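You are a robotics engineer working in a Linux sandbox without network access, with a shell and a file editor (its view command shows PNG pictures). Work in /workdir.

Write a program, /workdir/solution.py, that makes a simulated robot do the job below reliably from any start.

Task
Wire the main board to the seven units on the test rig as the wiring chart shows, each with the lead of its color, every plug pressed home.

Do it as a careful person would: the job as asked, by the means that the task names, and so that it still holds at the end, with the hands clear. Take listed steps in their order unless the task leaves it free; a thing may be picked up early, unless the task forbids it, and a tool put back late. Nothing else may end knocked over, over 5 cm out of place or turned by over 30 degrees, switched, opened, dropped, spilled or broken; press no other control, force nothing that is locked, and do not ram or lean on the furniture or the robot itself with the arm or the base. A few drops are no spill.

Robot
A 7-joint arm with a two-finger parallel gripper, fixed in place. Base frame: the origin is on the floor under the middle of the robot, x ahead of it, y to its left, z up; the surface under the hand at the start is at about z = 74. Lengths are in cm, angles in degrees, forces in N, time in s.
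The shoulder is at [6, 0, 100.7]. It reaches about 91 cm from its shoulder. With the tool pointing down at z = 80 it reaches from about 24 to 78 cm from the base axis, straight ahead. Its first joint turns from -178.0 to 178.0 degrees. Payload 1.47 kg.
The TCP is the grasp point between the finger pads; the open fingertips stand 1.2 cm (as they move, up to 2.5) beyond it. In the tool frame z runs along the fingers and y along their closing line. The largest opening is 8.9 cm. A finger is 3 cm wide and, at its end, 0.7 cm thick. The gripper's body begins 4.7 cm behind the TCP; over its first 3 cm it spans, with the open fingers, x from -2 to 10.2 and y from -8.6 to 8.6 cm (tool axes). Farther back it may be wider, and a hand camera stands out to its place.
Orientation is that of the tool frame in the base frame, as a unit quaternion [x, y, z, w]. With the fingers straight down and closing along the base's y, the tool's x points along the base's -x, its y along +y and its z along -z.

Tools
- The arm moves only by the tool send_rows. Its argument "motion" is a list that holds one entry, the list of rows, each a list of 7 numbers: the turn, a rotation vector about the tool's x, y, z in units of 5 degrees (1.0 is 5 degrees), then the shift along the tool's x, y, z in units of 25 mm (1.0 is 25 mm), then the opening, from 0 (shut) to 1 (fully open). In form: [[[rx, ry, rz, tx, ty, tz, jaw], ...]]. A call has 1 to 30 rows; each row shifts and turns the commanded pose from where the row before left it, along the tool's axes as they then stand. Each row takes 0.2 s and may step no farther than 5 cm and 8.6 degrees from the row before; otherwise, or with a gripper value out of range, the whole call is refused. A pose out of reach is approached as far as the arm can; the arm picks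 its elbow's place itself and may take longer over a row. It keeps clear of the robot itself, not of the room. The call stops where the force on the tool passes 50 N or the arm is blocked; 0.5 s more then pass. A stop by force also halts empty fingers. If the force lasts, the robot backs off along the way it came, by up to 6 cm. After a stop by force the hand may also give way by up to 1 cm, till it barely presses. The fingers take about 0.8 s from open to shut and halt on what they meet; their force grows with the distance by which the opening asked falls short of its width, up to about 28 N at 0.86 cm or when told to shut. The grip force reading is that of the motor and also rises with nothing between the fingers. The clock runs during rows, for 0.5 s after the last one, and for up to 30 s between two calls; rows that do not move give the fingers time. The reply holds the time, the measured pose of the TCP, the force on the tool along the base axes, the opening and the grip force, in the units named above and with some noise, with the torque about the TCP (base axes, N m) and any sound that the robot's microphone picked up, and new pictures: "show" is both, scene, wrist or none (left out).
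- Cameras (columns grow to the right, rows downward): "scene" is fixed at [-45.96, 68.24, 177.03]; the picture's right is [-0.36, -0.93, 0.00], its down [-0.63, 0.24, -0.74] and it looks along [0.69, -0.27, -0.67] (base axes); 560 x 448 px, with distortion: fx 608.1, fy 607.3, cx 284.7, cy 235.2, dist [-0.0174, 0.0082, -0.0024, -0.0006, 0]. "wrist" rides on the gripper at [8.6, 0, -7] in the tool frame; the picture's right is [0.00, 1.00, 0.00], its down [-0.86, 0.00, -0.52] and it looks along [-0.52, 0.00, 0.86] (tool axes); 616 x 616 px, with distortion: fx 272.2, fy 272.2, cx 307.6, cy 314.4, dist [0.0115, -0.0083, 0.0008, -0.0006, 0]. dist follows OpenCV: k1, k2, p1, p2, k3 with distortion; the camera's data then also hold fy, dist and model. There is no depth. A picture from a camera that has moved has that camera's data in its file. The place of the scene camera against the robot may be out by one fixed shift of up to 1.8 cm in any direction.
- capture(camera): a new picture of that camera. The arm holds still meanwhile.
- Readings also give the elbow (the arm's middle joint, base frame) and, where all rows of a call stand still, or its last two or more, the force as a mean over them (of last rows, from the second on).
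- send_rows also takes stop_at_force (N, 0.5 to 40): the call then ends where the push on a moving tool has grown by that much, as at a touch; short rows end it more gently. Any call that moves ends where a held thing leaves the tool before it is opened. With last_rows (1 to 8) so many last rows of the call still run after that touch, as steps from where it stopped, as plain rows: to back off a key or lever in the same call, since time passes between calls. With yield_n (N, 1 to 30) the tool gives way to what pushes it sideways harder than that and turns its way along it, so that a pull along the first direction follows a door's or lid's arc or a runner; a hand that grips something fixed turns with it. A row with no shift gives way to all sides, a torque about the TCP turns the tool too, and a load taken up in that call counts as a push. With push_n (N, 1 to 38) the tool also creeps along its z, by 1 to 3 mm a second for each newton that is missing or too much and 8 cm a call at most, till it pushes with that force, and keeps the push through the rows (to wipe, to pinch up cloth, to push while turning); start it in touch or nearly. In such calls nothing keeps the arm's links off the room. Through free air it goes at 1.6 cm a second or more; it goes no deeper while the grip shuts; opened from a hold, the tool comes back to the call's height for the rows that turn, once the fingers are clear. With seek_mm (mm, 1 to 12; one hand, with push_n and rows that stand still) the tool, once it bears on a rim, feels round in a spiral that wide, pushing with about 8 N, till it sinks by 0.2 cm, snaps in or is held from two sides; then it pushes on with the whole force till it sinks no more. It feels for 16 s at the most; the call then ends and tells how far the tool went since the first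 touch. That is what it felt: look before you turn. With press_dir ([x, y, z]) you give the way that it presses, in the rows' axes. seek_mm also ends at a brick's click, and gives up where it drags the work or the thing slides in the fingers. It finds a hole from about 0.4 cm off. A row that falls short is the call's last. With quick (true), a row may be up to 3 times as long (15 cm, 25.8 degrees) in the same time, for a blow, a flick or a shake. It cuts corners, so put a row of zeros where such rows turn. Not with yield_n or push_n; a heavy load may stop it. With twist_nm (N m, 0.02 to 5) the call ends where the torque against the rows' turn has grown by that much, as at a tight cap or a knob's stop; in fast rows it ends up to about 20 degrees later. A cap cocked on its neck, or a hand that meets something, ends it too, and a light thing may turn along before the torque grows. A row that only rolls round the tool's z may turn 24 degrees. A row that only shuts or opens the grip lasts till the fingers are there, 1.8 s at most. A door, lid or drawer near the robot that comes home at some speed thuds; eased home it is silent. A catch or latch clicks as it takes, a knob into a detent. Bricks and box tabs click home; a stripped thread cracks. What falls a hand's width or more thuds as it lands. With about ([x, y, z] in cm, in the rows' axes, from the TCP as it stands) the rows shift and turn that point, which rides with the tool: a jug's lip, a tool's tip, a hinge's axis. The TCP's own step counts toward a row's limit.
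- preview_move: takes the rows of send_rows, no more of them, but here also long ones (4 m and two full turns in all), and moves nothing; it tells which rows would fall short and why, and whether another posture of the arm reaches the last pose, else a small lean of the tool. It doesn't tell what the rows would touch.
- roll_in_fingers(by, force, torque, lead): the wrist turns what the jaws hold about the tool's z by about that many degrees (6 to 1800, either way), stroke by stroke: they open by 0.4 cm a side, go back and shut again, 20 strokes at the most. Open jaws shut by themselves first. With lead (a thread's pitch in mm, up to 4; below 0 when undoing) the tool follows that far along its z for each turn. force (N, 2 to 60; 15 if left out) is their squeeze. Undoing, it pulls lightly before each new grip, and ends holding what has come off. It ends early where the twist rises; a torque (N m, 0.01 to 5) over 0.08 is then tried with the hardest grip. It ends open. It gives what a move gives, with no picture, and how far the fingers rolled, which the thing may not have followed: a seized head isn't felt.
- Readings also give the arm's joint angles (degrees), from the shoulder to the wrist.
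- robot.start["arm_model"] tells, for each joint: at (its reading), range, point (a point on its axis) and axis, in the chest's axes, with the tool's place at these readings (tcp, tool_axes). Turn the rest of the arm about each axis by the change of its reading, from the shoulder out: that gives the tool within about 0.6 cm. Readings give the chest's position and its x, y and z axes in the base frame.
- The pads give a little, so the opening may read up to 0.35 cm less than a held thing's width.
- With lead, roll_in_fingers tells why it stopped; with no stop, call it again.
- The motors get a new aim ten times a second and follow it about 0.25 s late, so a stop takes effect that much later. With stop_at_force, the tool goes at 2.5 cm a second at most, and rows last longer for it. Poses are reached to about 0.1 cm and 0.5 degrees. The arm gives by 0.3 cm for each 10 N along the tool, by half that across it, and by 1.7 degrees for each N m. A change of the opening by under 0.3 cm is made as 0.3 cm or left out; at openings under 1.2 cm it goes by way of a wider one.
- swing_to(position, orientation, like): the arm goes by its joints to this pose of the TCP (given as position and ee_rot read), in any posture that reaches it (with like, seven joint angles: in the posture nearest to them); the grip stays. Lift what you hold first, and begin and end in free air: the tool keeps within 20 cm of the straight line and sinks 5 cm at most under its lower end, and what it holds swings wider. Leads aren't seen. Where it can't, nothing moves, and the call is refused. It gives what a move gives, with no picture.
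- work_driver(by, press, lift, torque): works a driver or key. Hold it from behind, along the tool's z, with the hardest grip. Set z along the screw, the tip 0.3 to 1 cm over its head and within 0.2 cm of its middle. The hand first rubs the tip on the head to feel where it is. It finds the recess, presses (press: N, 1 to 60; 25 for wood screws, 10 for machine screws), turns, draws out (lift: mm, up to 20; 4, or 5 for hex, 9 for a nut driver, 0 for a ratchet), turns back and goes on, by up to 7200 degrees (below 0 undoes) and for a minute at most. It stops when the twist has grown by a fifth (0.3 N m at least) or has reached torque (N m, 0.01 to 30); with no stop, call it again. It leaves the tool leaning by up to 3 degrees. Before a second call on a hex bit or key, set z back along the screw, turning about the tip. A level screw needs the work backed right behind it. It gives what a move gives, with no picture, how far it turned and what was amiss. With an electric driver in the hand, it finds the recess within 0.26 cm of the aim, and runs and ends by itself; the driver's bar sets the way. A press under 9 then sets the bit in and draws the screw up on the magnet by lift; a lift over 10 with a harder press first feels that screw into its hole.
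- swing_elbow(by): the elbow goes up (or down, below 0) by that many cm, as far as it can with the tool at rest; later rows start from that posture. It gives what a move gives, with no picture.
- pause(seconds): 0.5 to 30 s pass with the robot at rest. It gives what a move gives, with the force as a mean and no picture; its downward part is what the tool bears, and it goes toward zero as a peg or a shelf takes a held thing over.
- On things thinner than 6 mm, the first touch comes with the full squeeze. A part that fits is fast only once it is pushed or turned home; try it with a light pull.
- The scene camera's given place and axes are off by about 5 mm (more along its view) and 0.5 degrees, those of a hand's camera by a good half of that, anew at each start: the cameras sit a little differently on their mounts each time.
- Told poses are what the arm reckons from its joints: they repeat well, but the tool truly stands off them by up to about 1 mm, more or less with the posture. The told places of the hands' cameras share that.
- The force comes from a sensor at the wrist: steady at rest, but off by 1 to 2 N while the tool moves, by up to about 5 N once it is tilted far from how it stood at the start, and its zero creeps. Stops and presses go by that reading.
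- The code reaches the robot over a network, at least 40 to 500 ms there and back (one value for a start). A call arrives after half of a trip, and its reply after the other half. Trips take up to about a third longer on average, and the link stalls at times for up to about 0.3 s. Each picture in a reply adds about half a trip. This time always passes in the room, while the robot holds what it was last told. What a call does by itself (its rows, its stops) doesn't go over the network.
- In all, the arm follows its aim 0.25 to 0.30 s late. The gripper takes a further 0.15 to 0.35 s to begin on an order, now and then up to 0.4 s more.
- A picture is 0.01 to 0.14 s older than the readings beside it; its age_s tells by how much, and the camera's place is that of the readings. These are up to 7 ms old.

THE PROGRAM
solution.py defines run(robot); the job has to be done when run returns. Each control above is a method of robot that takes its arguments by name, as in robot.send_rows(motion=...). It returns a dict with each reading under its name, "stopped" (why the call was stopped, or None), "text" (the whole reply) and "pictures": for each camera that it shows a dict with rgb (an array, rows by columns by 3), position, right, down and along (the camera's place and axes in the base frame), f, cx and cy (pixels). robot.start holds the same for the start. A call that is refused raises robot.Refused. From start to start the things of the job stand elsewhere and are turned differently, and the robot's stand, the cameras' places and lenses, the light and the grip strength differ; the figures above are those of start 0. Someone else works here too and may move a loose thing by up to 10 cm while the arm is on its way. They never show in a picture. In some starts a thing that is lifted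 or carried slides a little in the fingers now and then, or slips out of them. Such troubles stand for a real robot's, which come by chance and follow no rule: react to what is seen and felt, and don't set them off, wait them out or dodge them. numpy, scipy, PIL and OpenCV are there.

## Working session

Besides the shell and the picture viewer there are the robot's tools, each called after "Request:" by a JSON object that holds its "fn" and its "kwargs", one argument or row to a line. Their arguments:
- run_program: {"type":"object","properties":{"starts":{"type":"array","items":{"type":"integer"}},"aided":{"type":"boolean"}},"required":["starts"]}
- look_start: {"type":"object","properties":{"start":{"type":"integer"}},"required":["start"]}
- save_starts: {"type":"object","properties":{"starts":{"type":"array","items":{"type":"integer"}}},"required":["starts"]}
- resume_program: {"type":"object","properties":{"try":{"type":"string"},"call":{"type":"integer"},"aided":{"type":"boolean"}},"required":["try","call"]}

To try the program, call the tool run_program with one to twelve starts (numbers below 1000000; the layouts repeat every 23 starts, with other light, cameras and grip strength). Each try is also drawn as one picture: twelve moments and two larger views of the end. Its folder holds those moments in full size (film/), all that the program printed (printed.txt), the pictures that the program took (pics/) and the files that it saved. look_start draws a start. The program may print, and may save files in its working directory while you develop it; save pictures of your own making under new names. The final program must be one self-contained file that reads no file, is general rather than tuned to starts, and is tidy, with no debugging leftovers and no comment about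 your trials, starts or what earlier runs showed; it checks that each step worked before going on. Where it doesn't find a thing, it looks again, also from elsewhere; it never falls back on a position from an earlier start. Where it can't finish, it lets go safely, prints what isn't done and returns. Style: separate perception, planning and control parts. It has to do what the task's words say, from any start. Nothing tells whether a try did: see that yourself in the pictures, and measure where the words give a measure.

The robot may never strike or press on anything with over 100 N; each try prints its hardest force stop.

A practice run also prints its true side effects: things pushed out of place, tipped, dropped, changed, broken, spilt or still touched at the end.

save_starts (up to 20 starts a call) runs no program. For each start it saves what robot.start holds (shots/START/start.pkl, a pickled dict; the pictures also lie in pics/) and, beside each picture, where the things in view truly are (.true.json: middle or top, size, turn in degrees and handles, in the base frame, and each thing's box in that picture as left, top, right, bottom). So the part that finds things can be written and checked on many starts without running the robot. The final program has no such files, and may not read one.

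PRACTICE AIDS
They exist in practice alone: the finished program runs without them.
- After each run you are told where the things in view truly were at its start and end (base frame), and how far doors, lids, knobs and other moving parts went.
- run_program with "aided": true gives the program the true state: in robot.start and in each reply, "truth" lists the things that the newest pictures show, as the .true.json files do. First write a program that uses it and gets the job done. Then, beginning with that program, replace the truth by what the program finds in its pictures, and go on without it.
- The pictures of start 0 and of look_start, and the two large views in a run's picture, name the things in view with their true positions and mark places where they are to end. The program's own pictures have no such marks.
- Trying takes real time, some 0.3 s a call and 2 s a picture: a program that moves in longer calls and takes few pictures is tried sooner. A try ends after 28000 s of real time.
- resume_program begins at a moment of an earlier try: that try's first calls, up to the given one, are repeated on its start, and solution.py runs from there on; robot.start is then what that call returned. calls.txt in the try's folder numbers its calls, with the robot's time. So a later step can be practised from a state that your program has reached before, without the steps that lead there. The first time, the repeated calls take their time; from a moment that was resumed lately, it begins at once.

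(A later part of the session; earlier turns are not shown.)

```bash
cd /workdir; cat src/c_plan.py src/d_arm.py
```

```text
# ---------------------------------------------------------------- planning: looks, grips and ways

CAMERA = np.array([8.6, 0.0, -7.0])     # the hand camera's place in the tool frame
CAMERA_DIP = 31.1                       # the angle between its view and the fingers
CORD_HEIGHT = 19.0                      # from this height on the fingers are clear of the cords' arches
TRAVEL_HEIGHT = 25.0                    # the tool crosses the bench this high
HANG_HEIGHT = 30.0                      # a plug held this high lifts the lead's other plug off the bench
PIN_TIP = (ROUND_BODY[2] + PIN_LENGTH) * UP

# `plug` is the plug's pose with its x toward the camera, and `hold` the tool's pose in that frame.
Grip = namedtuple("Grip", "plug hold width opening")
# How far the tool may lean from square to a plug and be set back toward its cord; how high it stays over the bench.
Manner = namedtuple("Manner", "leans backs floor")


def gaze(target, distance, side, tilt, slant=0.0, above=10.0, roll=0.0):
    """The tool pose from which the camera sees the target `above` degrees over the picture's middle.

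    The camera is on the hand's `side` (a heading) and stands `tilt` degrees out that way from the target's
    vertical, and `slant` degrees across; `roll` turns the hand about the line of sight."""
    def leaning(degrees):
        return -UP * np.cos(np.radians(degrees)) - level(side) * np.sin(np.radians(degrees))

    R = axes(leaning(tilt + above - CAMERA_DIP), level(side))
    swing = Pose(target, turn(level(side), slant) @ turn(leaning(tilt), roll))
    return swing @ Pose(-distance * leaning(tilt) - R @ CAMERA, R)


def raised(tool):
    return tool.moved(UP * max(BENCH_Z + TRAVEL_HEIGHT - tool.p[2], 0))


def stereo_ways(target, side):
    """Pairs of tool poses that see the target from two directions, the handiest first."""
    for distance, aside in itertools.product((21, 28, 35), (0, 40, -40, 90, -90, 180)):
        for tilt, slants in itertools.product((-12, 10, -30), ((-22, 22), (-40, 0), (40, 0))):
            yield [gaze(target, distance, side + aside, tilt, slant) for slant in slants]


def hold(depth, lean):
    """The tool in the frame of a plug `depth` thick: it leans back over the cord, fingers behind the front face."""
    R = turn([0, 1, 0], lean - 90)
    corner = np.array([0.22 - depth / 2, 0, ROUND_BODY[2] - 0.25 - FINGER_WIDTH * np.cos(np.radians(lean))])
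    return Pose(corner + FINGER_WIDTH / 2 * R[:, 0] - FINGER_REACH * R[:, 2], R)


def grips(lead, plug, manner, room):
    """The grips on a plug for which the hand has room, the best first."""
    (leans, backs, floor), found = manner, []
    for back, quarter, twist, (rank, lean) in itertools.product(backs, range(4), (0, 12, -12, 25, -25), enumerate(leans)):
        depth, width = 2 * np.roll(lead.body[:2], quarter)
        frame = plug.turned(UP, 90 * quarter + twist)
        relative = hold(depth, lean).moved(-back * UP)
        slope = abs(frame.R[2, 1])
        if (frame @ relative).R[2, 2] > -0.25 or slope > 0.6 or frame.R[2, 0] < -0.3:
            continue
        for play, least in itertools.product((1.6, 0.9, 0.5), (-0.5, 0.0, 0.3)):
            tips = (frame @ relative).out([[x, y * (width + play + 1.4) / 2, FINGER_REACH] for x in (-1.5, 1.5) for y in (-1, 1)])
            lift = max((BENCH_Z + floor - tips[:, 2].min()) / max(frame.R[2, 0], 0.4), least)
            grip = Grip(frame, relative.moved([lift, 0, 0]), width, width + play)
            if lift < floor + 0.25 and room.hand_gap(frame @ grip.hold, grip.opening) > 0.05:
                found.append((0.3 * rank + abs(twist) / 10 + max(lift, 4 * lift) + 2 * slope + 1.6 - play + back, grip))
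                break
    return [grip for _, grip in sorted(found, key=lambda item: item[0])]


def squared(grip, tool):
    """The grip as it stands once the fingers have shut at this pose, centring the plug and squaring it up."""
    plug = tool.inverse() @ grip.plug
    along = unit(plug.R[:, 2] * [1, 0, 1])
    plug = Pose(plug.p * [1, 0, 1], axes(along, np.cross([0, 1, 0], along)))
    return grip._replace(plug=tool @ plug, hold=plug.inverse())


def to_plug_in(plug):
    """How to take a plug that is to be pushed in. A reared plug's cord curves up, and the palm must clear it."""
    dip = -np.degrees(np.arcsin(plug.R[2, 2]))
    best = 68 if dip < 3 else np.clip(48 + dip / 2, 53, 68)
    return Manner([lean for lean in best + np.array([0, -6, 6, -12, -18, 12]) if 46 < lean < 75], (0,), 0.17)


def to_carry(over_cords):
    """How to take a plug that is only carried, with the fingers clear of a cord beside it if need be."""
    return Manner((20, 0, 40, 60), (0, 0.7, 1.3), 0.55 if over_cords else 0.17)


def overhangs(rig, socket, tool, room):
    """Whether the hand would lean over the plug in the next socket, or its camera come down on a plug."""
    camera = rig.into(tool.out(CAMERA))[:2]
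    side = unit(camera - SOCKETS[socket, :2])[0]
    return any(np.linalg.norm(SOCKETS[other, :2] - camera) < 3.5
               or (abs(side) > 0.6 and other == socket + np.sign(side) and other // COUNT == socket // COUNT)
               for other in range(len(SOCKETS)) if other in room.boxes)


def seats(rig, socket, lead, grip, sides, room, careful):
    """The plug's poses in a socket for which the hand has room, with the camera toward each of `sides`."""
    for side in sides:
        if lead.body is FLAT_BODY and side % 180 != (0 if grip.width > 1.5 else 90):
            continue
        seat = rig @ Pose(SOCKETS[socket] + UP * lead.body[2], plug_axes(side, 90))
        if not (careful and overhangs(rig, socket, seat @ grip.hold, room)) and all(
                room.hand_gap(seat @ grip.hold, grip.width + play) > 0.05 for play in (0, 0.8)):
            yield seat


def seated_grips(rig, lead, socket, room):
    """The grips on a plug that stands in its socket, from the front if possible."""
    others = Room({name: box for name, box in room.boxes.items() if name != socket})
    for side, lean in itertools.product((-90, -60, -120, 0, 180, 90), (50, 58, 66) if socket < COUNT else (68, 62, 74)):
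        depth, width = 2 * np.roll(lead.body[:2], 1 if side % 180 else 0)
        grip = Grip(None, hold(depth, lean).moved(-0.2 * UP), width, 2.7)
        for seat in seats(rig, socket, lead, grip, [side], others, True):
            yield grip._replace(plug=seat)


def attitude(plug):
    """The heading toward which a plug tips, and how far it dips."""
    yaw = heading(plug.R[:, 1]) + 90
    return yaw, float(np.degrees(np.arctan2(-plug.R[2, 2], plug.R[:, 2] @ level(yaw))))


def upright(plug):
    return plug.R[2, 2] < -0.75


def sweep(stops):
    """Plug poses through stops given as position, heading and dip, which all change evenly."""
    poses = [Pose(stops[0][0], plug_axes(*stops[0][1:]))]
    for first, second in zip(stops, stops[1:]):
        count = int(np.ceil((abs(second[1] - first[1]) + abs(second[2] - first[2]) + 1) / 35))
        for share in np.arange(1, count + 1) / count:
            place, yaw, dip = (a + share * (b - a) for a, b in zip(first, second))
            poses.append(Pose(place, plug_axes(yaw, dip)))
    return poses


def turns(start, goal):
    """The goal heading as reached from the start by the short and, unless it is far, by the long way round."""
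    short = wrap(goal - start)
    return [start + short] + ([start + short - np.sign(short) * 360] if abs(short) > 90 else [])


def above(place, height):
    return np.r_[place[:2], BENCH_Z + height]


def hoist(rig, plug, tail):
    """Stops that lift a plug till its lead hangs free, without dragging its `tail` far, and take it to the front."""
    yaw, dip = attitude(plug)
    over = plug.p + 0.55 * (tail - plug.p)
    along, away, _ = rig.into(over)
    if on_rig(rig, tail):
        height, route = HANG_HEIGHT + 8, [(along, -14)]
    else:
        along = np.sign(along) * max(abs(along), 31)
        height, route = HANG_HEIGHT, [(along, away), (np.sign(along) * 29, -12)] if away > -7 else []
    return ([(plug.p + 5 * UP, yaw, dip), (above(over, height - 5), yaw, 25), (above(over, height), yaw, 25)]
            + [(rig.out([*place, height]), yaw, 25) for place in route])


def laying_ways(rig, first_stops, outward, landing, last_stops):
    """Ways that set a hanging lead's free plug down at `landing` and draw the cord out toward `outward`."""
    yaw, place = first_stops[-1][1], rig.out([*landing, 0]) + 7 * outward * rig.R[:, 0]
    for drawing in turns(yaw, heading(outward * rig.R[:, 0])):
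        yield sweep(first_stops + [(above(place, HANG_HEIGHT), drawing, 25), (above(place, HANG_HEIGHT - 7), drawing, 25)]
                    + last_stops(drawing))


def ways_to_board(rig, lead, grip, first_stops, room, careful):
    """Ways into the board's socket that leave the other plug lying in front of the rig."""
    along = SOCKETS[lead.board, 0]
    outer = int(np.sign(along)) or 1
    either = abs(along) < (5 if careful else 8)
    for swing, outward in itertools.product((0, 30, 60, 90), (outer, -outer) if either else (outer,)):
        for seat in seats(rig, lead.board, lead, grip, [-90 + outward * (90 - swing)], room, careful):
            def last_stops(drawing):
                yaw = drawing + wrap(attitude(seat)[0] - drawing + outward) - outward
                return [(rig.out([along - 3 * outward, -9, 17]), (drawing + yaw) / 2, 55), (seat.p + 7 * UP, yaw, 90)]

            for way in laying_ways(rig, first_stops, outward, (along - 18 * outward, -16.5), last_stops):
                yield way + [seat]


def lying(rig, lead, grip, place):
    """The middle of the held plug just before it lies on the bench at a place in the rig's frame."""
    return rig.out([*place, lead.body[:2].sum() - grip.width / 2 + 0.15])


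def ways_to_bench(rig, lead, grip, first_stops):
    """Ways that lay the whole lead out along the free strip in front of the rig."""
    for outward in (-1, 1):
        end = lying(rig, lead, grip, (13 * outward, -13.5))
        yield from laying_ways(rig, first_stops, outward, (-19 * outward, -12),
                               lambda drawing: [(end + 4 * UP, drawing, 0), (end, drawing, 0)])


def ways_aside(rig, lead, grip, anchor):
    """Ways that lay the free plug of a lead that is seated in `anchor` on another part of the strip."""
    yaw, dip = attitude(grip.plug)
    start, base = grip.plug.p, SOCKETS[anchor]
    places = [(base[0] + across, -14 + base[1] / 3) for across in (-15, 15, -7, 7)]
    for end in sorted((lying(rig, lead, grip, place) for place in places if abs(place[0]) < 21),
                      key=lambda end: abs(np.linalg.norm(end - start) - 14)):
        goal = yaw + wrap(heading(end - rig.out(base)) - yaw)
        height = 17 if on_rig(rig, start) else 6
        yield sweep([(above(start, height), yaw, dip), (above(end, height), goal, 15), (end + 2 * UP, goal, 0), (end, goal, 0)])


def ways_across(rig, lead, grip, anchor, socket, room, careful):
    """Ways that take the free plug of a lead that is seated in `anchor` into its other socket.

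    A hand that has to lean back toward the anchor passes behind it, lest the cord loop round the fingers."""
    yaw, dip = attitude(grip.plug)
    toward = np.sign(SOCKETS[socket, 0] - SOCKETS[anchor, 0]) or 1
    for swing in (0, 30, -30, 60, 90, -60, -90, 180):
        for seat in seats(rig, socket, lead, grip, [-90 + toward * swing], room, careful):
            middle = (grip.plug.p + rig.out(SOCKETS[anchor]) + seat.p) / 3
            first = 0.6 * grip.plug.p + 0.4 * middle
            if swing == -90:
                first, middle = rig.out(SOCKETS[anchor] + [[-8 * toward, -8, 0], [-4 * toward, 6, 0]])
            for goal in turns(yaw, attitude(seat)[0]):
                yield sweep([(grip.plug.p + 4 * UP, yaw, dip), (above(first, 14), yaw + 0.15 * (goal - yaw), max(dip, 40)),
                             (above(middle, 19), yaw + 0.7 * (goal - yaw), 80), (above(seat.p, 17), goal, 90)]) + [seat]


def pressing_pose(seat, grip):
    """The tool's pose for the push: the plug tips back a little, which sets the gripped patch right over its pin."""
    return seat.at(PIN_TIP).turned([0, 1, 0], 3).at(-PIN_TIP) @ grip.hold


def winding(seat, grip, room, heights):
    """Tool poses that wind a held plug down over its seat, eight to a turn and as wide as there is room.

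    A cord that crosses over the socket then slips off the plug's face instead of being pinched under it."""
    def gap(plug):
        return min(room.hand_gap(plug @ grip.hold, grip.width), room.gap(plug.p) - 1.1)

    for index, height in enumerate(heights):
        centre = seat.moved(UP * height)
        least = min(gap(centre) - 0.02, 0.25)
        wider = (centre.moved(share * min(1.0 + height / 5, 1.8) * level(45 * index)) for share in (1, 0.7, 0.4, 0))
        yield next(plug for plug in wider if gap(plug) >= least) @ grip.hold


def pecks():
    """Offsets along the plug's x and y at which its pin is tried on a socket, the likeliest first."""
    spots = [(0.2 * (along + across % 2 / 2), 0.17 * across) for along in range(-3, 4) for across in range(-2, 3)]
    return sorted(spots, key=lambda spot: np.hypot(spot[0], 1.3 * spot[1]))[:23]


def withdrawal(tool, height=CORD_HEIGHT):
    """Back along the fingers from a plug that has been let go, till they are out of the cords, and up."""
    clear = tool.at([0, 0, -np.clip((BENCH_Z + height - tool.p[2]) / max(-tool.R[2, 2], 0.1), 0.3, 15)])
    return [clear, raised(clear)]


def tool_path(grip, way):
    """The tool's poses for taking the plug along its way and leaving it at the end."""
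    path = [pose @ grip.hold for pose in way]
    return path + (withdrawal(path[-1]) if upright(way[-1]) else [raised(path[-1])])


def furnish(room, rig):
    """Enters the rig and the wall behind it."""
    room.put("plate", rig, [-22.6, -7.1, 0], [22.6, 14.1, 0.85])
    room.put("board", rig, [-14.1, -6.4, 0], [14.1, 2.5, 2.9])
    room.put("board sockets", rig, [-12.1, -1.3, 0], [12.1, 1.3, 3.8])
    room.put("units", rig, [-22.4, 3.5, 0], [22.4, 13.5, 3.45])
    room.put("motors", rig, [-21.5, 8.9, 0], [21.5, 13.5, 5.0])
    room.put("wall", rig, [-120, 44, 0], [120, 70, 120])


def in_detail(room, rig):
    """The room with the rig's parts entered one by one, for fingers that reach in among them."""
    parts = Room({name: box for name, box in room.boxes.items() if name not in ("board sockets", "units", "motors")})
    parts.put("board", rig, [-14.1, -6.4, 0], [14.1, 2.3, 1.85])
    parts.put("labels", rig, [-22.4, 3.5, 0], [22.4, 5.4, 3.45])
    for along in (-6.2, 6.2):
        parts.put(("capacitors", along), rig, [along - 1.1, -5.4, 0], [along + 1.1, -4.4, 2.9])
    for socket, place in enumerate(SOCKETS):
        top = rig.at(place)
        parts.put(("socket", socket), top, [-1.3, -1.3, -3], [1.3, 1.3, 0])
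        if socket >= COUNT:
            parts.put(("unit", socket), top, [-2.1, 1.8, -3], [2.1, 6.2, 0])
        if socket in room.boxes:
            parts.put(("cord", socket), top, [-0.9, -0.9, 3.3], [0.9, 0.9, 5.1])
    return parts


def put_chart(room, chart, doubt):
    room.put("chart", chart, [-21.3 - doubt, 0, -4], [21.3 + doubt, 30.3 + doubt, 0.3 + doubt])
    room.put("chart stand", Pose(chart.p, axes(UP, chart.R[:, 0])), [-21.3, 0, 0], [21.3, 24, 1])
    room.put("chart back", Pose(chart.p, axes(UP, chart.R[:, 0])), [-21.3, 12, 0], [21.3, 24, 22])


def put_arch(room, rig, lead):
    ends = SOCKETS[[lead.board, lead.unit], 0]
    room.put(lead.colour, rig, [ends.min() - 4, -2, 0], [ends.max() + 4, 13, 16])


def put_plug(room, name, lead, plug):
    room.put(name, plug, -lead.body - BOOT_LENGTH * UP, lead.body + PIN_LENGTH * UP)


# ---------------------------------------------------------------- control: the arm


class Setback(Exception):
    """A step did not go as planned; the caller looks again and retries."""


class Arm:
    """Sends moves to the robot and keeps its latest readings."""

    FULL_OPENING = 8.9
    # Pushes in N: a pin that has not begun to sink has missed; a plug is home; no push is harder.
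    TRIAL_PUSH, HOME_PUSH, HARDEST_PUSH = 16.0, 20.0, 30.0
    # The turns in degrees by which a plug that sticks is rocked about its pin, one after the other.
    ROCKING = (-4, -4, -4, -4, 8, 6, 5, 5, -8)

    def __init__(self, robot, room):
        self.robot = robot
        self.planner = Planner(Kinematics(robot.start), room)
        self.opening = robot.start["width"]
        self.sounds = ""
        self.note(robot.start)

    def note(self, reply):
        self.pose = Pose(np.array(reply["position"], float), Rotation.from_quat(reply["ee_rot"]).as_matrix())
        self.q = np.array(reply["joint angles"], float)
        self.width = reply["width"]
        self.sounds += str(reply.get("heard") or "")
        return reply

    def motion(self, steps):
        """The rows for steps that are each given in the tool's frame."""
        jaw = float(np.clip(self.opening / self.FULL_OPENING, 0, 1))
        return [[[*(np.degrees(rotvec(step.R)) / 5).tolist(), *(step.p / 2.5).tolist(), jaw] for step in steps]]

    def steps(self, poses):
        return [first.inverse() @ second for first, second in zip([self.pose] + poses, poses)]

    def send(self, steps, **options):
        """Runs one call; returns its reply. Only a touch that was asked for may end it early."""
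        reply = self.note(self.robot.send_rows(motion=self.motion(steps), **options))
        if reply["stopped"] and not options:
            raise Setback(f"the arm was stopped: {reply['stopped']}")
        return reply

    def move(self, waypoints, step=4.5):
        """Goes through the waypoints in straight lines."""
        poses = subdivide(self.pose, waypoints, step, 8.0)
        for first in range(0, len(poses), 30):
            part = poses[first:first + 30]
            reply = self.send(self.steps(part))
            if apart(self.pose, part[-1]) > (0.3 if "out of reach" in reply["text"] else 2.5):
                raise Setback("the arm fell short of its aim")

    def feel(self, goal, step, force):
        """Goes slowly toward a pose till the tool touches something; tells whether it did."""
        poses = subdivide(self.pose, [goal], step, 4.0)
        return any(self.send(self.steps(poses[first:first + 30]), stop_at_force=force)["stopped"]
                   for first in range(0, len(poses), 30))

    def can_follow(self, waypoints, reserve=0.0):
        """Whether the arm gets along the waypoints as it stands, by the planner's and by the robot's own reckoning."""
        return (self.planner.follow(self.q[None], self.pose, waypoints)[0] >= reserve
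                and "would fall short" not in self.robot.preview_move(motion=self.motion(self.steps(waypoints[:30])))["text"])

    def nudge(self, shift, rock=0.0):
        """Shifts the commanded pose, which differs from the true one under load, and turns it about the tool's y.

        Returns the force felt then."""
        reply = self.send([Pose(self.pose.R.T @ shift, turn([0, 1, 0], rock))] + [STILL] * 3)
        return np.array(reply.get("mean force", reply["ft_force"]), float)

    def jaws(self, opening):
        self.opening = opening
        self.send([STILL] * 2)

    def clasp(self, width):
        """Shuts the fingers little by little on something that is fixed, while the hand gives way to it."""
        rest = self.nudge(np.zeros(3))
        for self.opening in (*np.arange(self.width - 0.35, width - 0.7, -0.35), 0):
            reply = self.send([STILL] * 4, yield_n=3)
            if reply["stopped"] or np.linalg.norm(reply["ft_force"] - rest) > 15:
                raise Setback("something is in the way of the fingers")

    def picture(self, camera="wrist"):
        reply = self.robot.capture(camera=camera)
        self.sounds += str(reply.get("heard") or "")
        return reply["pictures"][camera]

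    def press(self, tip, aim, toward):
        """Pushes a held plug's pin (`tip`, in the tool frame) down toward `aim`, step by step, and eases off again.

        Sideways forces are given way to, except along `toward` until the pin is in, since the plug could buckle in
        the fingers that way. A plug that sticks is rocked, and a pin that misses its socket is not pushed hard.
        Returns how far it sank after the first touch."""
        start, commanded, force = self.pose.p, np.zeros(3), np.zeros(3)
        rest, heard, touch, sunk, rocks = self.nudge(np.zeros(3)), len(self.sounds), None, 0.0, list(self.ROCKING)
        while commanded[2] > -4 and self.pose.out(tip)[2] > aim[2] - 0.8:
            home = "snap" in self.sounds[heard:]
            if force[2] >= (self.HOME_PUSH if home else self.HARDEST_PUSH if sunk > 0.07 else self.TRIAL_PUSH):
                break
            rock = rocks.pop(0) if rocks and force[2] > self.HOME_PUSH else 0.0
            step = 0.02 * force * [1, 1, 0] - (self.pose.R @ (turn([0, 1, 0], rock) @ tip - tip) if rock else 0.25 * UP)
            if sunk < 0.3 and not home:
                step -= toward * (toward @ (0.02 * force + 0.8 * (self.pose.out(tip) - aim)))
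            commanded += step
            force = self.nudge(step, rock) - rest
            if touch is None and force[2] > 2.5:
                touch = self.pose.out(tip)[2]
            sunk = 0.0 if touch is None else touch - self.pose.out(tip)[2]
        self.nudge(self.pose.p - start - commanded)
        return sunk

    def holds_fast(self):
        """Whether the held plug stands a light pull."""
        rest, height, pulled, force = self.nudge(np.zeros(3)), self.pose.p[2], 0.0, 0.0
        while force < 3.5 and pulled < 0.6:
            pulled += 0.12
            force = (rest - self.nudge(0.12 * UP))[2]
        fast = force >= 3.5 and self.pose.p[2] < height + 0.15
        self.nudge(-pulled * UP)
        return fast

    def rise(self):
        """Goes up to the height for travel; a stretched arm draws in on the way."""
        top, inward = raised(self.pose), -6 * unit(self.pose.p * [1, 1, 0])
        if top.p[2] > self.pose.p[2] + 1:
            self.move([top if self.planner.follow(self.q[None], self.pose, [top])[0] > -2 else top.moved(inward)])

    def swing(self, posture):
        position, R = self.planner.kinematics.forward(posture[None])[:2]
        reply = self.note(self.robot.swing_to(position=position[0].tolist(), like=posture.tolist(),
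                                              orientation=Rotation.from_matrix(R[0]).as_quat().tolist()))
        if reply["stopped"]:
            raise Setback(f"the arm was stopped: {reply['stopped']}")

    def reach(self, way, reserve=0.5):
        """Brings the tool to a way's first pose, in a posture that suits the rest; tells whether there is one."""
        turning, onward = angle_between(way[0].R, self.pose.R), way[1:] + [raised(way[-1])]
        near = np.linalg.norm(way[0].p - self.pose.p) < 16 and turning < 70
        lead_in = [way[0]] if near else [raised(self.pose), raised(way[0]), way[0]]
        if turning < 110 and self.can_follow(lead_in + onward, 2.0):
            self.move(lead_in)
            return True
        for posture in self.planner.starts(self.q, [raised(way[0]), way[0]] + onward, reserve)[:4]:
            self.rise()
            try:
                stops = self.planner.swings(self.q, posture)
                for stop in stops:
                    self.swing(stop)
            except self.robot.Refused:
                continue
            if stops and self.can_follow([way[0]] + onward):
                self.move([way[0]])
                return True
        return False

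    def reach_any(self, ways):
        """Goes to the start of the first of these ways that is clear and that the arm can follow, and returns it."""
        for way in ways:
            if min(room.hand_gap(pose, 3.0) for pose in way for room in (self.planner.room, self.planner.arches)) > 2:
                if self.reach(way):
                    return way
        raise Setback("the arm finds no pose from which to look")
```

```bash
cd /workdir; cat src/a_geom.py src/b1_view.py src/b4_plug.py
```

```text
import contextlib
import itertools
from collections import namedtuple

import cv2
import numpy as np
from scipy.optimize import least_squares, linear_sum_assignment
from scipy.spatial.transform import Rotation

# ---------------------------------------------------------------- geometry

UP = np.array([0.0, 0.0, 1.0])
BENCH_Z = 74.0


class Pose(namedtuple("Pose", "p R")):
    """A rigid transform: position in cm and rotation matrix."""

    def __matmul__(self, other):
        return Pose(self.p + self.R @ other.p, self.R @ other.R)

    def inverse(self):
        return Pose(-self.R.T @ self.p, self.R.T)

    def out(self, points):
        """Points given in this frame, in the parent's frame."""
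        return np.asarray(points, float) @ self.R.T + self.p

    def into(self, points):
        """Points given in the parent's frame, in this frame."""
        return (np.asarray(points, float) - self.p) @ self.R

    def moved(self, shift):
        """Shifted along the parent's axes."""
        return Pose(self.p + np.asarray(shift, float), self.R)

    def at(self, point):
        """Shifted along its own axes."""
        return Pose(self.out(point), self.R)

    def turned(self, axis, degrees):
        """Turned about one of its own axes."""
        return Pose(self.p, self.R @ turn(axis, degrees))


STILL = Pose(np.zeros(3), np.eye(3))


def unit(vector):
    vector = np.asarray(vector, float)
    return vector / np.linalg.norm(vector, axis=-1, keepdims=True)


def turn(axis, degrees):
    return Rotation.from_rotvec(unit(axis) * np.radians(degrees)).as_matrix()


def rotvec(matrix):
    return Rotation.from_matrix(matrix).as_rotvec()


def from_rotvec(vector):
    return Rotation.from_rotvec(vector).as_matrix()


def angle_between(first, second):
    """The angle in degrees between two rotation matrices."""
    return float(np.degrees(np.linalg.norm(rotvec(first.T @ second))))


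def axes(z, x):
    """The rotation whose third axis is z and whose first axis is nearest to x."""
    z = unit(z)
    y = unit(np.cross(z, x))
    return np.column_stack([np.cross(y, z), y, z])


def level(degrees):
    """The level unit vector with this heading."""
    return np.array([np.cos(np.radians(degrees)), np.sin(np.radians(degrees)), 0.0])


def heading(vector):
    return float(np.degrees(np.arctan2(vector[1], vector[0])))


def wrap(degrees):
    return (degrees + 180.0) % 360.0 - 180.0


def blend(first, second, share):
    return Pose(first.p + share * (second.p - first.p),
                first.R @ from_rotvec(share * rotvec(first.R.T @ second.R)))


def apart(first, second):
    """How far two poses are apart, with 6 degrees counting as 1 cm."""
    return float(np.linalg.norm(first.p - second.p)) + angle_between(first.R, second.R) / 6


def subdivide(start, waypoints, step, swing):
    """Poses along the waypoints, at most `step` cm and `swing` degrees apart."""
    poses = []
    for goal in waypoints:
        count = int(max(1, np.ceil(np.linalg.norm(goal.p - start.p) / step),
                        np.ceil(angle_between(start.R, goal.R) / swing)))
        poses += [blend(start, goal, (i + 1) / count) for i in range(count)]
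        start = goal
    return poses


# ---------------------------------------------------------------- perception: pictures

# Each lead's plastic in dim light: its range of hue in degrees and its least saturation; then how bright light
# shifts the hue and lowers the saturation. White is told apart otherwise.
HUES = {"red": (-14, 8, 0.52, 3, 0.12), "orange": (10, 33, 0.52, 8, 0.12), "yellow": (39, 62, 0.5, 6, 0.12),
        "green": (108, 141, 0.48, 0, 0.15), "blue": (218, 243, 0.54, -6, 0.06), "purple": (249, 295, 0.44, 0, 0.14)}


class View:
    """A picture with the camera that took it."""

    def __init__(self, picture, mount=None, rig=None):
        self.rgb, self.rig = picture["rgb"], rig
        self.matrix = np.array([[picture["f"], 0, picture["cx"]],
                                [0, picture.get("fy", picture["f"]), picture["cy"]], [0, 0, 1]])
        self.dist = np.array(picture.get("dist", np.zeros(5)), float)
        told = np.column_stack([picture["right"], picture["down"], picture["along"]])
        self.told = Pose(np.array(picture["position"], float), from_rotvec(rotvec(told)))
        self.camera = self.told if mount is None else self.told @ mount
        self.hsv = cv2.cvtColor(cv2.GaussianBlur(self.rgb.astype(np.float32) / 255, (0, 0), 0.6), cv2.COLOR_RGB2HSV)
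        self.kept = {}

    def layers(self, colour):
        """An image of four layers: likeness to a lead's colour, darkness, not hidden by the hand, not before the rig."""
        if colour not in self.kept:
            clear, plain = np.ones((2, *self.rgb.shape[:2]), np.float32)
            clear[520:] = 0
            if self.rig is not None:
                rows, cols = np.indices(plain.shape)[:, ::2, ::2]
                place = self.rig.into(self.on_level(np.column_stack([cols.ravel(), rows.ravel()]), BENCH_Z + 0.4))
                plain = cv2.resize(np.float32((abs(place[:, 0]) > 23) | (abs(place[:, 1] - 3.5) > 11)).reshape(rows.shape),
                                   plain.shape[::-1])
            self.kept[colour] = np.dstack([likeness(self, colour) * clear, darkness(self), clear, plain]).astype(np.float32)
        return self.kept[colour]

    def project(self, points, camera=None):
        """Pixels of points in the base frame; far outside the picture for what is behind the camera."""
        local = (camera or self.camera).into(points)
        depth = np.maximum(local[..., 2], 1e-3)
        x, y = local[..., 0] / depth, local[..., 1] / depth
        k1, k2, p1, p2, k3 = self.dist
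        r2 = np.minimum(x * x + y * y, 3.0)
        gain = 1 + r2 * (k1 + r2 * (k2 + r2 * k3))
        bent = np.stack([x * gain + 2 * p1 * x * y + p2 * (r2 + 2 * x * x),
                         y * gain + p1 * (r2 + 2 * y * y) + 2 * p2 * x * y], axis=-1)
        return np.clip(bent * np.diag(self.matrix)[:2] + self.matrix[:2, 2], -9999, 9999)

    def rays(self, pixels):
        flat = cv2.undistortPoints(np.asarray(pixels, float).reshape(-1, 1, 2), self.matrix, self.dist)[:, 0]
        return unit(np.column_stack([flat, np.ones(len(flat))]) @ self.camera.R.T)

    def on_level(self, pixels, z):
        """Where the pixels' rays meet the level plane at height z."""
        rays = self.rays(pixels)
        return self.camera.p + rays * (z - self.camera.p[2]) / np.minimum(rays[:, 2:], -1e-3)

    def scale(self, points):
        """Pixels per cm at these points."""
        return self.matrix[0, 0] / np.maximum(self.camera.into(points)[..., 2], 1.0)

    def sample(self, image, points):
        """The image's values at a 2-D array of points; 0 outside the picture."""
        pixels = self.project(points).astype(np.float32)
        return cv2.remap(image, pixels[..., 0], pixels[..., 1], cv2.INTER_LINEAR)


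def grid(frame, xs, ys):
    """Points in the frame's x-y plane; rows follow ys and columns follow xs."""
    x, y = np.meshgrid(xs, ys)
    return frame.out(np.stack([x, y, np.zeros_like(x)], axis=-1))


def hue_mask(hsv, low, high, saturation):
    return ((hsv[..., 0] - low) % 360 <= high - low) & (hsv[..., 1] >= saturation) & (hsv[..., 2] > 0.06)


def disc(radius):
    return cv2.getStructuringElement(cv2.MORPH_ELLIPSE, (2 * radius + 1, 2 * radius + 1))


def locate_board(view):
    """The rig's rough frame from the green main board in one picture, and how well the board shows."""
    pitch = 0.5
    xs, ys = np.arange(0, 100, pitch), np.arange(-80, 80, pitch)
    green = hue_mask(view.hsv, 115, 180, 0.35).astype(np.float32)
    flat = view.sample(green, grid(Pose(UP * (BENCH_Z + 1.8), np.eye(3)), xs, ys))
    offsets = grid(Pose(np.zeros(3), np.eye(3)), *[np.arange(-19, 19.1, pitch)] * 2)
    found = []
    for angle in range(0, 180, 3):
        beyond = np.maximum(abs(offsets @ level(angle)) - 14, abs(offsets @ level(angle + 90)) - 4.5)
        inside, ring = beyond < 0, (beyond > 0.5) & (beyond < 3.5)
        scores = cv2.filter2D(flat, -1, inside / inside.sum() - 2 * ring / ring.sum(), borderType=cv2.BORDER_CONSTANT)
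        _, score, _, (col, row) = cv2.minMaxLoc(scores)
        middle = np.array([xs[col], ys[row], BENCH_Z])
        facing = angle if level(angle + 90) @ middle > 0 else angle + 180
        found.append((Pose(middle + 1.8 * level(facing + 90), turn(UP, facing)), score))
    return max(found, key=lambda item: item[1])



# ---------------------------------------------------------------- perception: plugs and leads

# A plug's frame: origin in the middle of its body, z toward its pin, y across its wider faces.
ROUND_BODY, FLAT_BODY = np.array([0.7, 0.7, 1.2]), np.array([0.6, 0.9, 1.2])
PIN_LENGTH, BOOT_LENGTH = 0.9, 0.9
# The motions that a fit may use, as shifts along and turns about the plug's own axes.
ANY_WAY, SLIDING = np.eye(6), np.eye(6)[1:4]
IN_SOCKET = np.array([[0, 0, 1, 0, 0, 0], [0, 1.5, 0, 1, 0, 0], [-1.5, 0, 0, 0, 1, 0], [0, 0, 0, 0, 0, 1]])

Lead = namedtuple("Lead", "colour body board unit")


def ramp(values, zero, one):
    return np.clip((values - zero) / (one - zero), 0, 1)


def likeness(view, colour):
    """How much each pixel looks like a lead's plastic, from 0 to 1."""
    hue, saturation, value = np.moveaxis(view.hsv, 2, 0)
    if colour != "white":
        low, high, least, drift, fade = HUES[colour]
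        return (ramp(abs(wrap(hue - (low + high) / 2 - drift * ramp(value, 0.6, 1.0))) - (high - low) / 2, 3, -3)
                * ramp(saturation - least + fade * ramp(value, 0.3, 0.75), -0.1, 0.1) * ramp(value, 0.04, 0.08))
    bench = hue_mask(view.hsv, 185, 220, 0.1).astype(np.float32) + 1e-6
    around = cv2.blur(np.dstack([saturation * bench, value * bench, bench]), (61, 61))
    tint, shine = around[..., 0] / around[..., 2], around[..., 1] / around[..., 2]
    bluish = abs(wrap(hue - 205)) < 70
    return (ramp(saturation / np.where(bluish, np.clip(tint, 0.12, 0.4), 0.4), 0.65, 0.35)
            * ramp(value / (shine + 1e-3), 0.3, 0.5)).astype(np.float32)


def darkness(view):
    """How much each pixel looks like a plug's black boot, from 0 to 1."""
    value = view.hsv[..., 2]
    around = cv2.morphologyEx(value, cv2.MORPH_CLOSE, np.ones((31, 31), np.uint8))
    return ramp(value / np.clip(around, 0.1, 0.6), 0.55, 0.2)


def coverage(rgb, alike, pitch):
    """The share of each pixel that a plug covers, from the mix of its colour with the bench's."""
    inner = cv2.erode(np.uint8(alike > 0.8), disc(round(0.2 / pitch))) > 0
    if min(inner.sum(), (alike < 0.2).sum()) < 3:
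        return alike
    colours = [np.median(rgb[inner], axis=0), np.median(rgb[alike < 0.2], axis=0)]
    own, bench = np.moveaxis(np.maximum(rgb @ np.linalg.pinv(colours), 0), 2, 0)
    share = np.maximum(own / (own + bench + 0.03), own / np.maximum(cv2.dilate(own, disc(round(0.2 / pitch))), 0.4))
    return ramp(share, 0.25, 0.75) * cv2.dilate(alike, disc(round(0.45 / pitch)))


def ray_gap(origins, rays, half):
    """By how much each ray passes outside a box round the origin; below 0 where it goes through."""
    a, b = [1, 2, 0], [2, 0, 1]
    first, second = rays[a], rays[b]
    gaps = abs(origins[a] * second - origins[b] * first) - half[a, None] * abs(second) - half[b, None] * abs(first)
    return (gaps / np.sqrt(first ** 2 + second ** 2 + 1e-9)).max(axis=0)


class Outline:
    """The pictures round one place, against which a plug's pose is scored and fitted."""

    def __init__(self, views, lead, centre, pitch):
        self.lead, self.pitch = lead, pitch
        steps = np.arange(-2.9, 2.91, pitch)
        parts = []
        for view in views:
            points = grid(Pose(centre, axes(centre - view.camera.p, view.camera.R[:, 0])), steps, steps)
            blur = 0.5 * pitch * view.scale(centre)
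            layers, rgb = (view.sample(cv2.GaussianBlur(image, (0, 0), blur), points)
                           for image in (view.layers(lead.colour), np.float32(view.rgb) / 255))
            if pitch < 0.1 and lead.colour != "white":
                layers[..., 0] += layers[..., 3] * (coverage(rgb, layers[..., 0].copy(), pitch) - layers[..., 0])
            rays = unit(points.reshape(-1, 3) - view.camera.p)
            soft = np.hypot(0.7 * pitch, 0.8 / view.scale(centre))
            parts.append(np.column_stack([layers.reshape(-1, 4), rays, np.tile(np.r_[view.camera.p, soft], (len(rays), 1))]))
        table = np.vstack(parts)
        table = table[table[:, 2] > 0.99].T.astype(np.float32)
        self.colour, self.dark, _, self.plain = table[:4]
        self.rays, self.origins, self.soft = table[4:7], table[7:10], table[10]

    def draw(self, pose):
        """Where a plug in this pose shows its colour, its boot and its pin, and each ray's gap to its body."""
        R, body = pose.R.T.astype(np.float32), self.lead.body
        origins, rays = R @ (self.origins - pose.p[:, None].astype(np.float32)), R @ self.rays

        def cover(along, half, rounding):
            gap = ray_gap(origins - np.float32([[0], [0], [along]]), rays, np.float32(half) - rounding) - rounding
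            return 0.5 - 0.5 * np.tanh(gap / (1.2 * self.soft)), gap

        shell, gap = cover(0, body, 0.25)
        boot = cover(-body[2] - BOOT_LENGTH / 2, [0.33, 0.33, BOOT_LENGTH / 2], 0.25)[0]
        pin = cover(body[2] + PIN_LENGTH / 2, [*np.where(body[:2] > 0.8, 0.6, 0.2), PIN_LENGTH / 2], 0.12)[0]
        cord = cover(-body[2] - BOOT_LENGTH - 0.5, [0.2, 0.2, 0.6], 0.15)[0]
        boot = boot * (1 - np.where(origins[2] > -body[2], shell, cord * (origins[2] < -body[2] - BOOT_LENGTH)))
        pin = pin * (1 - shell * (origins[2] < body[2]))
        return np.maximum(shell * (1 - pin), cord) * (1 - boot), boot, pin, gap

    def misses(self, pose):
        """Colour missing inside the body, colour beyond it before the bare bench, and light on the boot."""
        shell, boot, pin, _ = self.draw(pose)
        excused = np.maximum(1 - self.plain, pin) if self.lead.colour == "white" else 0.7 * (1 - self.plain)
        colour = (shell - self.colour) * np.where(shell < self.colour, 1 - excused, 1)
        return self.pitch * np.r_[colour, 0.7 * np.maximum(boot - self.dark, 0)]

    def cost(self, pose):
        return float((self.misses(pose) ** 2).sum())

    def fit(self, pose, freedom, rounds, height=None):
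        """The best pose near this one; with `height`, its lowest point stays that far over the bench."""
        def nudged(step):
            moved = pose @ Pose(step[:3], from_rotvec(step[3:]))
            return moved if height is None else moved.moved(UP * (height - hover(self.lead, moved)))

        for _ in range(rounds):
            misses = self.misses(nudged(np.zeros(6)))
            slopes = np.array([self.misses(nudged(0.02 * step)) - misses for step in freedom]) / 0.02
            pose = nudged(-np.linalg.solve(slopes @ slopes.T + 0.02 * np.eye(len(freedom)), slopes @ misses) @ freedom)
        return pose

    def quality(self, pose):
        """Near 1 where the colour fills the outline and ends at it, and the boot is dark."""
        shell, boot, _, gap = self.draw(pose)
        inside, ring = (shell > 0.8) & (gap < 0), ((gap > 0.15) & (gap < 0.5)) * (0.1 + self.plain)
        if inside.sum() * self.pitch ** 2 < 1.0:
            return 0.0
        pale = ((boot > 0.6) * (1 - self.dark)).sum() / ((boot > 0.6).sum() + 0.1 / self.pitch ** 2)
        return float(self.colour[inside].mean() - (self.colour * ring).sum() / (ring.sum() + 1e-3) - 0.3 * pale)


def hover(lead, plug):
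    """How high a plug's lowest point is over the bench."""
    slopes = abs(plug.R[2])
    body, tip = slopes @ lead.body, -plug.R[2, 2] * (lead.body[2] + PIN_LENGTH) + 0.15
    return plug.p[2] - max(body, tip) - BENCH_Z


def plug_axes(yaw, pitch=0.0, roll=0.0):
    """A plug that points along a heading, dipped by `pitch`; without roll its x is up."""
    return axes(level(yaw), UP) @ turn([0, 1, 0], -pitch) @ turn(UP, roll)


def fit_lying(view, lead, centre):
    """The pose of a plug that lies flat near a place, and its quality."""
    rough = Outline([view], lead, centre, 0.2)
    guesses = sorted((Pose(centre, plug_axes(yaw)) for yaw in range(0, 360, 20)), key=rough.cost)
    best = min((rough.fit(guess, SLIDING, 5) for guess in guesses[:2]), key=rough.cost)
    fine = Outline([view], lead, best.p, 0.09)
    pose = fine.fit(best, SLIDING, 5)
    return pose, fine.quality(pose)


def fit_standing(views, lead, centre):
    """The pose of a plug in whatever attitude near a place, and its quality."""
    rough = Outline(views, lead, centre, 0.2)
    guesses = sorted((Pose(centre, plug_axes(*angles))
                      for angles in itertools.product(range(0, 360, 20), (0, 30, 60), (0, 45, 90, 135))), key=rough.cost)
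    pose = min((rough.fit(guess, ANY_WAY, 5) for guess in guesses[:10]), key=lambda fit: rough.cost(fit) + max(fit.R[2, 2], 0))
    fine = Outline(views, lead, pose.p, 0.09)
    pose = fine.fit(pose, ANY_WAY, 4)
    height = 0.0 if hover(lead, pose) < 0.35 else None
    pose = min((fine.fit(pose.turned(UP, roll), ANY_WAY, 6, height) for roll in (0, 45, 90, 135)), key=fine.cost)
    if height is not None and abs(pose.R[2, 2]) < 0.1:
        flat = fine.fit(Pose(pose.p, plug_axes(heading(pose.R[:, 2]))), SLIDING, 5, height)
        pose = flat if fine.cost(flat) < fine.cost(pose) + 0.25 * len(views) else pose
    return pose, fine.quality(pose)


def follow_plug(view, lead, plug, width):
    """A known plug's pose after a small shift over the bench; None if it no longer shows there.

    `width` is the size of its body along the pose's y."""
    lead = lead._replace(body=np.array([lead.body[:2].sum() - width / 2, width / 2, lead.body[2]]))
    pose = plug
    for pitch in (0.25, 0.09):
        outline = Outline([view], lead, pose.p, pitch)
        pose = outline.fit(pose, SLIDING, 5, hover(lead, plug))
    return pose if outline.quality(pose) > 0.45 and np.linalg.norm(pose.p - plug.p) < 1.5 else None


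def fit_seated(views, lead, seat):
    """The pose of a plug that should stand in its socket, and its quality."""
    rough, fine = (Outline(views, lead, seat.p, pitch) for pitch in (0.2, 0.1))
    pose = fine.fit(min((rough.fit(seat.turned(UP, roll), IN_SOCKET, 3)
                         for roll in ((0,) if lead.body is FLAT_BODY else (0, 30, 60))), key=rough.cost), IN_SOCKET, 5)
    return pose, fine.quality(pose)


def blobs(view, lead, z):
    """The pixels at which something of the lead's colour and of a plug's size shows, about at height z."""
    mask = view.layers(lead.colour)[..., 0] > 0.5
    depth = cv2.distanceTransform(mask.astype(np.uint8), cv2.DIST_L2, 5)
    peaks = (depth >= cv2.dilate(depth, disc(5))) & (depth > 1.9)
    if not peaks.any():
        return []
    pixels = np.argwhere(peaks)[:, ::-1]
    scales = view.scale(view.on_level(pixels, z))
    radii = depth[peaks] / scales
    found = []
    for index in np.argsort(-radii):
        pixel, scale = pixels[index], scales[index]
        if 0.42 < radii[index] < 1.7 and all(np.linalg.norm(pixel - other) > 1.8 * scale for other in found):
            near = np.argwhere(depth > 0.6 * radii[index] * scale)[:, ::-1]
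            found.append(near[np.linalg.norm(near - pixel, axis=1) < 1.5 * scale].mean(axis=0))
    return found


def crossing(first, first_ray, second, second_ray):
    """The point at which two rays come nearest, and how far apart they are there."""
    depths = np.linalg.lstsq(np.column_stack([first_ray, -second_ray]), second - first, rcond=None)[0]
    a, b = first + depths[0] * first_ray, second + depths[1] * second_ray
    return (a + b) / 2, float(np.linalg.norm(a - b))


def lying_plugs(view, lead, allowed):
    """The lead's plugs that one view shows on the bench, the clearest first."""
    found = []
    for pixel in blobs(view, lead, BENCH_Z + 0.7):
        place = view.on_level([pixel], BENCH_Z + lead.body[0])[0]
        if allowed(place, view):
            found.append(fit_lying(view, lead, place))
    return distinct(found, 0.6)


def standing_plugs(views, lead, allowed):
    """The lead's plugs in whatever attitude, from two views, the clearest first.

    Parts of the rig can look much like a plug, so one that lies there has to show more clearly."""
    rays = [[view.rays([pixel])[0] for pixel in blobs(view, lead, BENCH_Z + 1.2)] for view in views]
    found = []
    for first, second in itertools.product(*rays):
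        place, miss = crossing(views[0].camera.p, first, views[1].camera.p, second)
        if miss < 0.8 and -0.3 < place[2] - BENCH_Z < 10 and all(allowed(place, view) for view in views):
            found.append(fit_standing(views, lead, place))
    return distinct([(pose, quality - 0.17 * on_rig(views[0].rig, pose.p))
                     for pose, quality in found if allowed(pose.p, views[0])], 0.55)


def distinct(found, least):
    kept = []
    for pose, quality in sorted(found, key=lambda item: -item[1]):
        if quality > least and all(np.linalg.norm(pose.p - other.p) > 1.5 for other in kept):
            kept.append(pose)
    return kept[:2]


def foreign(view, others, points):
    """How much each of these points looks like one of the other leads, leaving aside the grey fringes of things."""
    shown = [cv2.morphologyEx(view.layers(other.colour)[..., 0], cv2.MORPH_OPEN,
                              np.ones((2, 2) if other.colour == "white" else (1, 1))) for other in others]
    return np.max([view.sample(image, points) for image in shown] + [0 * points[..., 0]], axis=0)


def crowded(view, plug, others):
    """Whether another lead lies where the fingers would come down beside this plug."""
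    floor = Pose(np.r_[plug.p[:2], BENCH_Z + 0.3], axes(UP, plug.R[:, 2]))
    return foreign(view, others, grid(floor, np.arange(-1.8, 0.8, 0.1), np.arange(-2.3, 2.31, 0.1))).mean() > 0.025


def buried_length(view, lead, ends, others):
    """For how many cm other leads lie over the cord between these two plugs."""
    pitch = 0.15
    first, last = (end.out([0, 0, -2.2]) * [1, 1, 0] + UP * (BENCH_Z + 0.25) for end in ends)
    points = grid(Pose(first, axes(UP, last - first)), np.arange(0, np.linalg.norm(last - first) + pitch, pitch),
                  np.arange(-60, 61) * pitch)
    own = view.sample(view.layers(lead.colour), points)[..., 0]
    rows = np.arange(len(own))
    bends = 0.05 * (rows[:, None] - rows) ** 2.0
    cost, buried = 0.3 * abs(rows - 60.0), np.zeros(len(rows))
    for shown, covered in zip(own.T, np.maximum(foreign(view, others, points) - own, 0).T):
        origin = np.argmin(cost + bends, axis=1)
        cost, buried = cost[origin] + bends[rows, origin] + 1 - shown, buried[origin] + covered * pitch
    return float(buried[np.argmin(cost + 0.3 * abs(rows - 60.0))])
```

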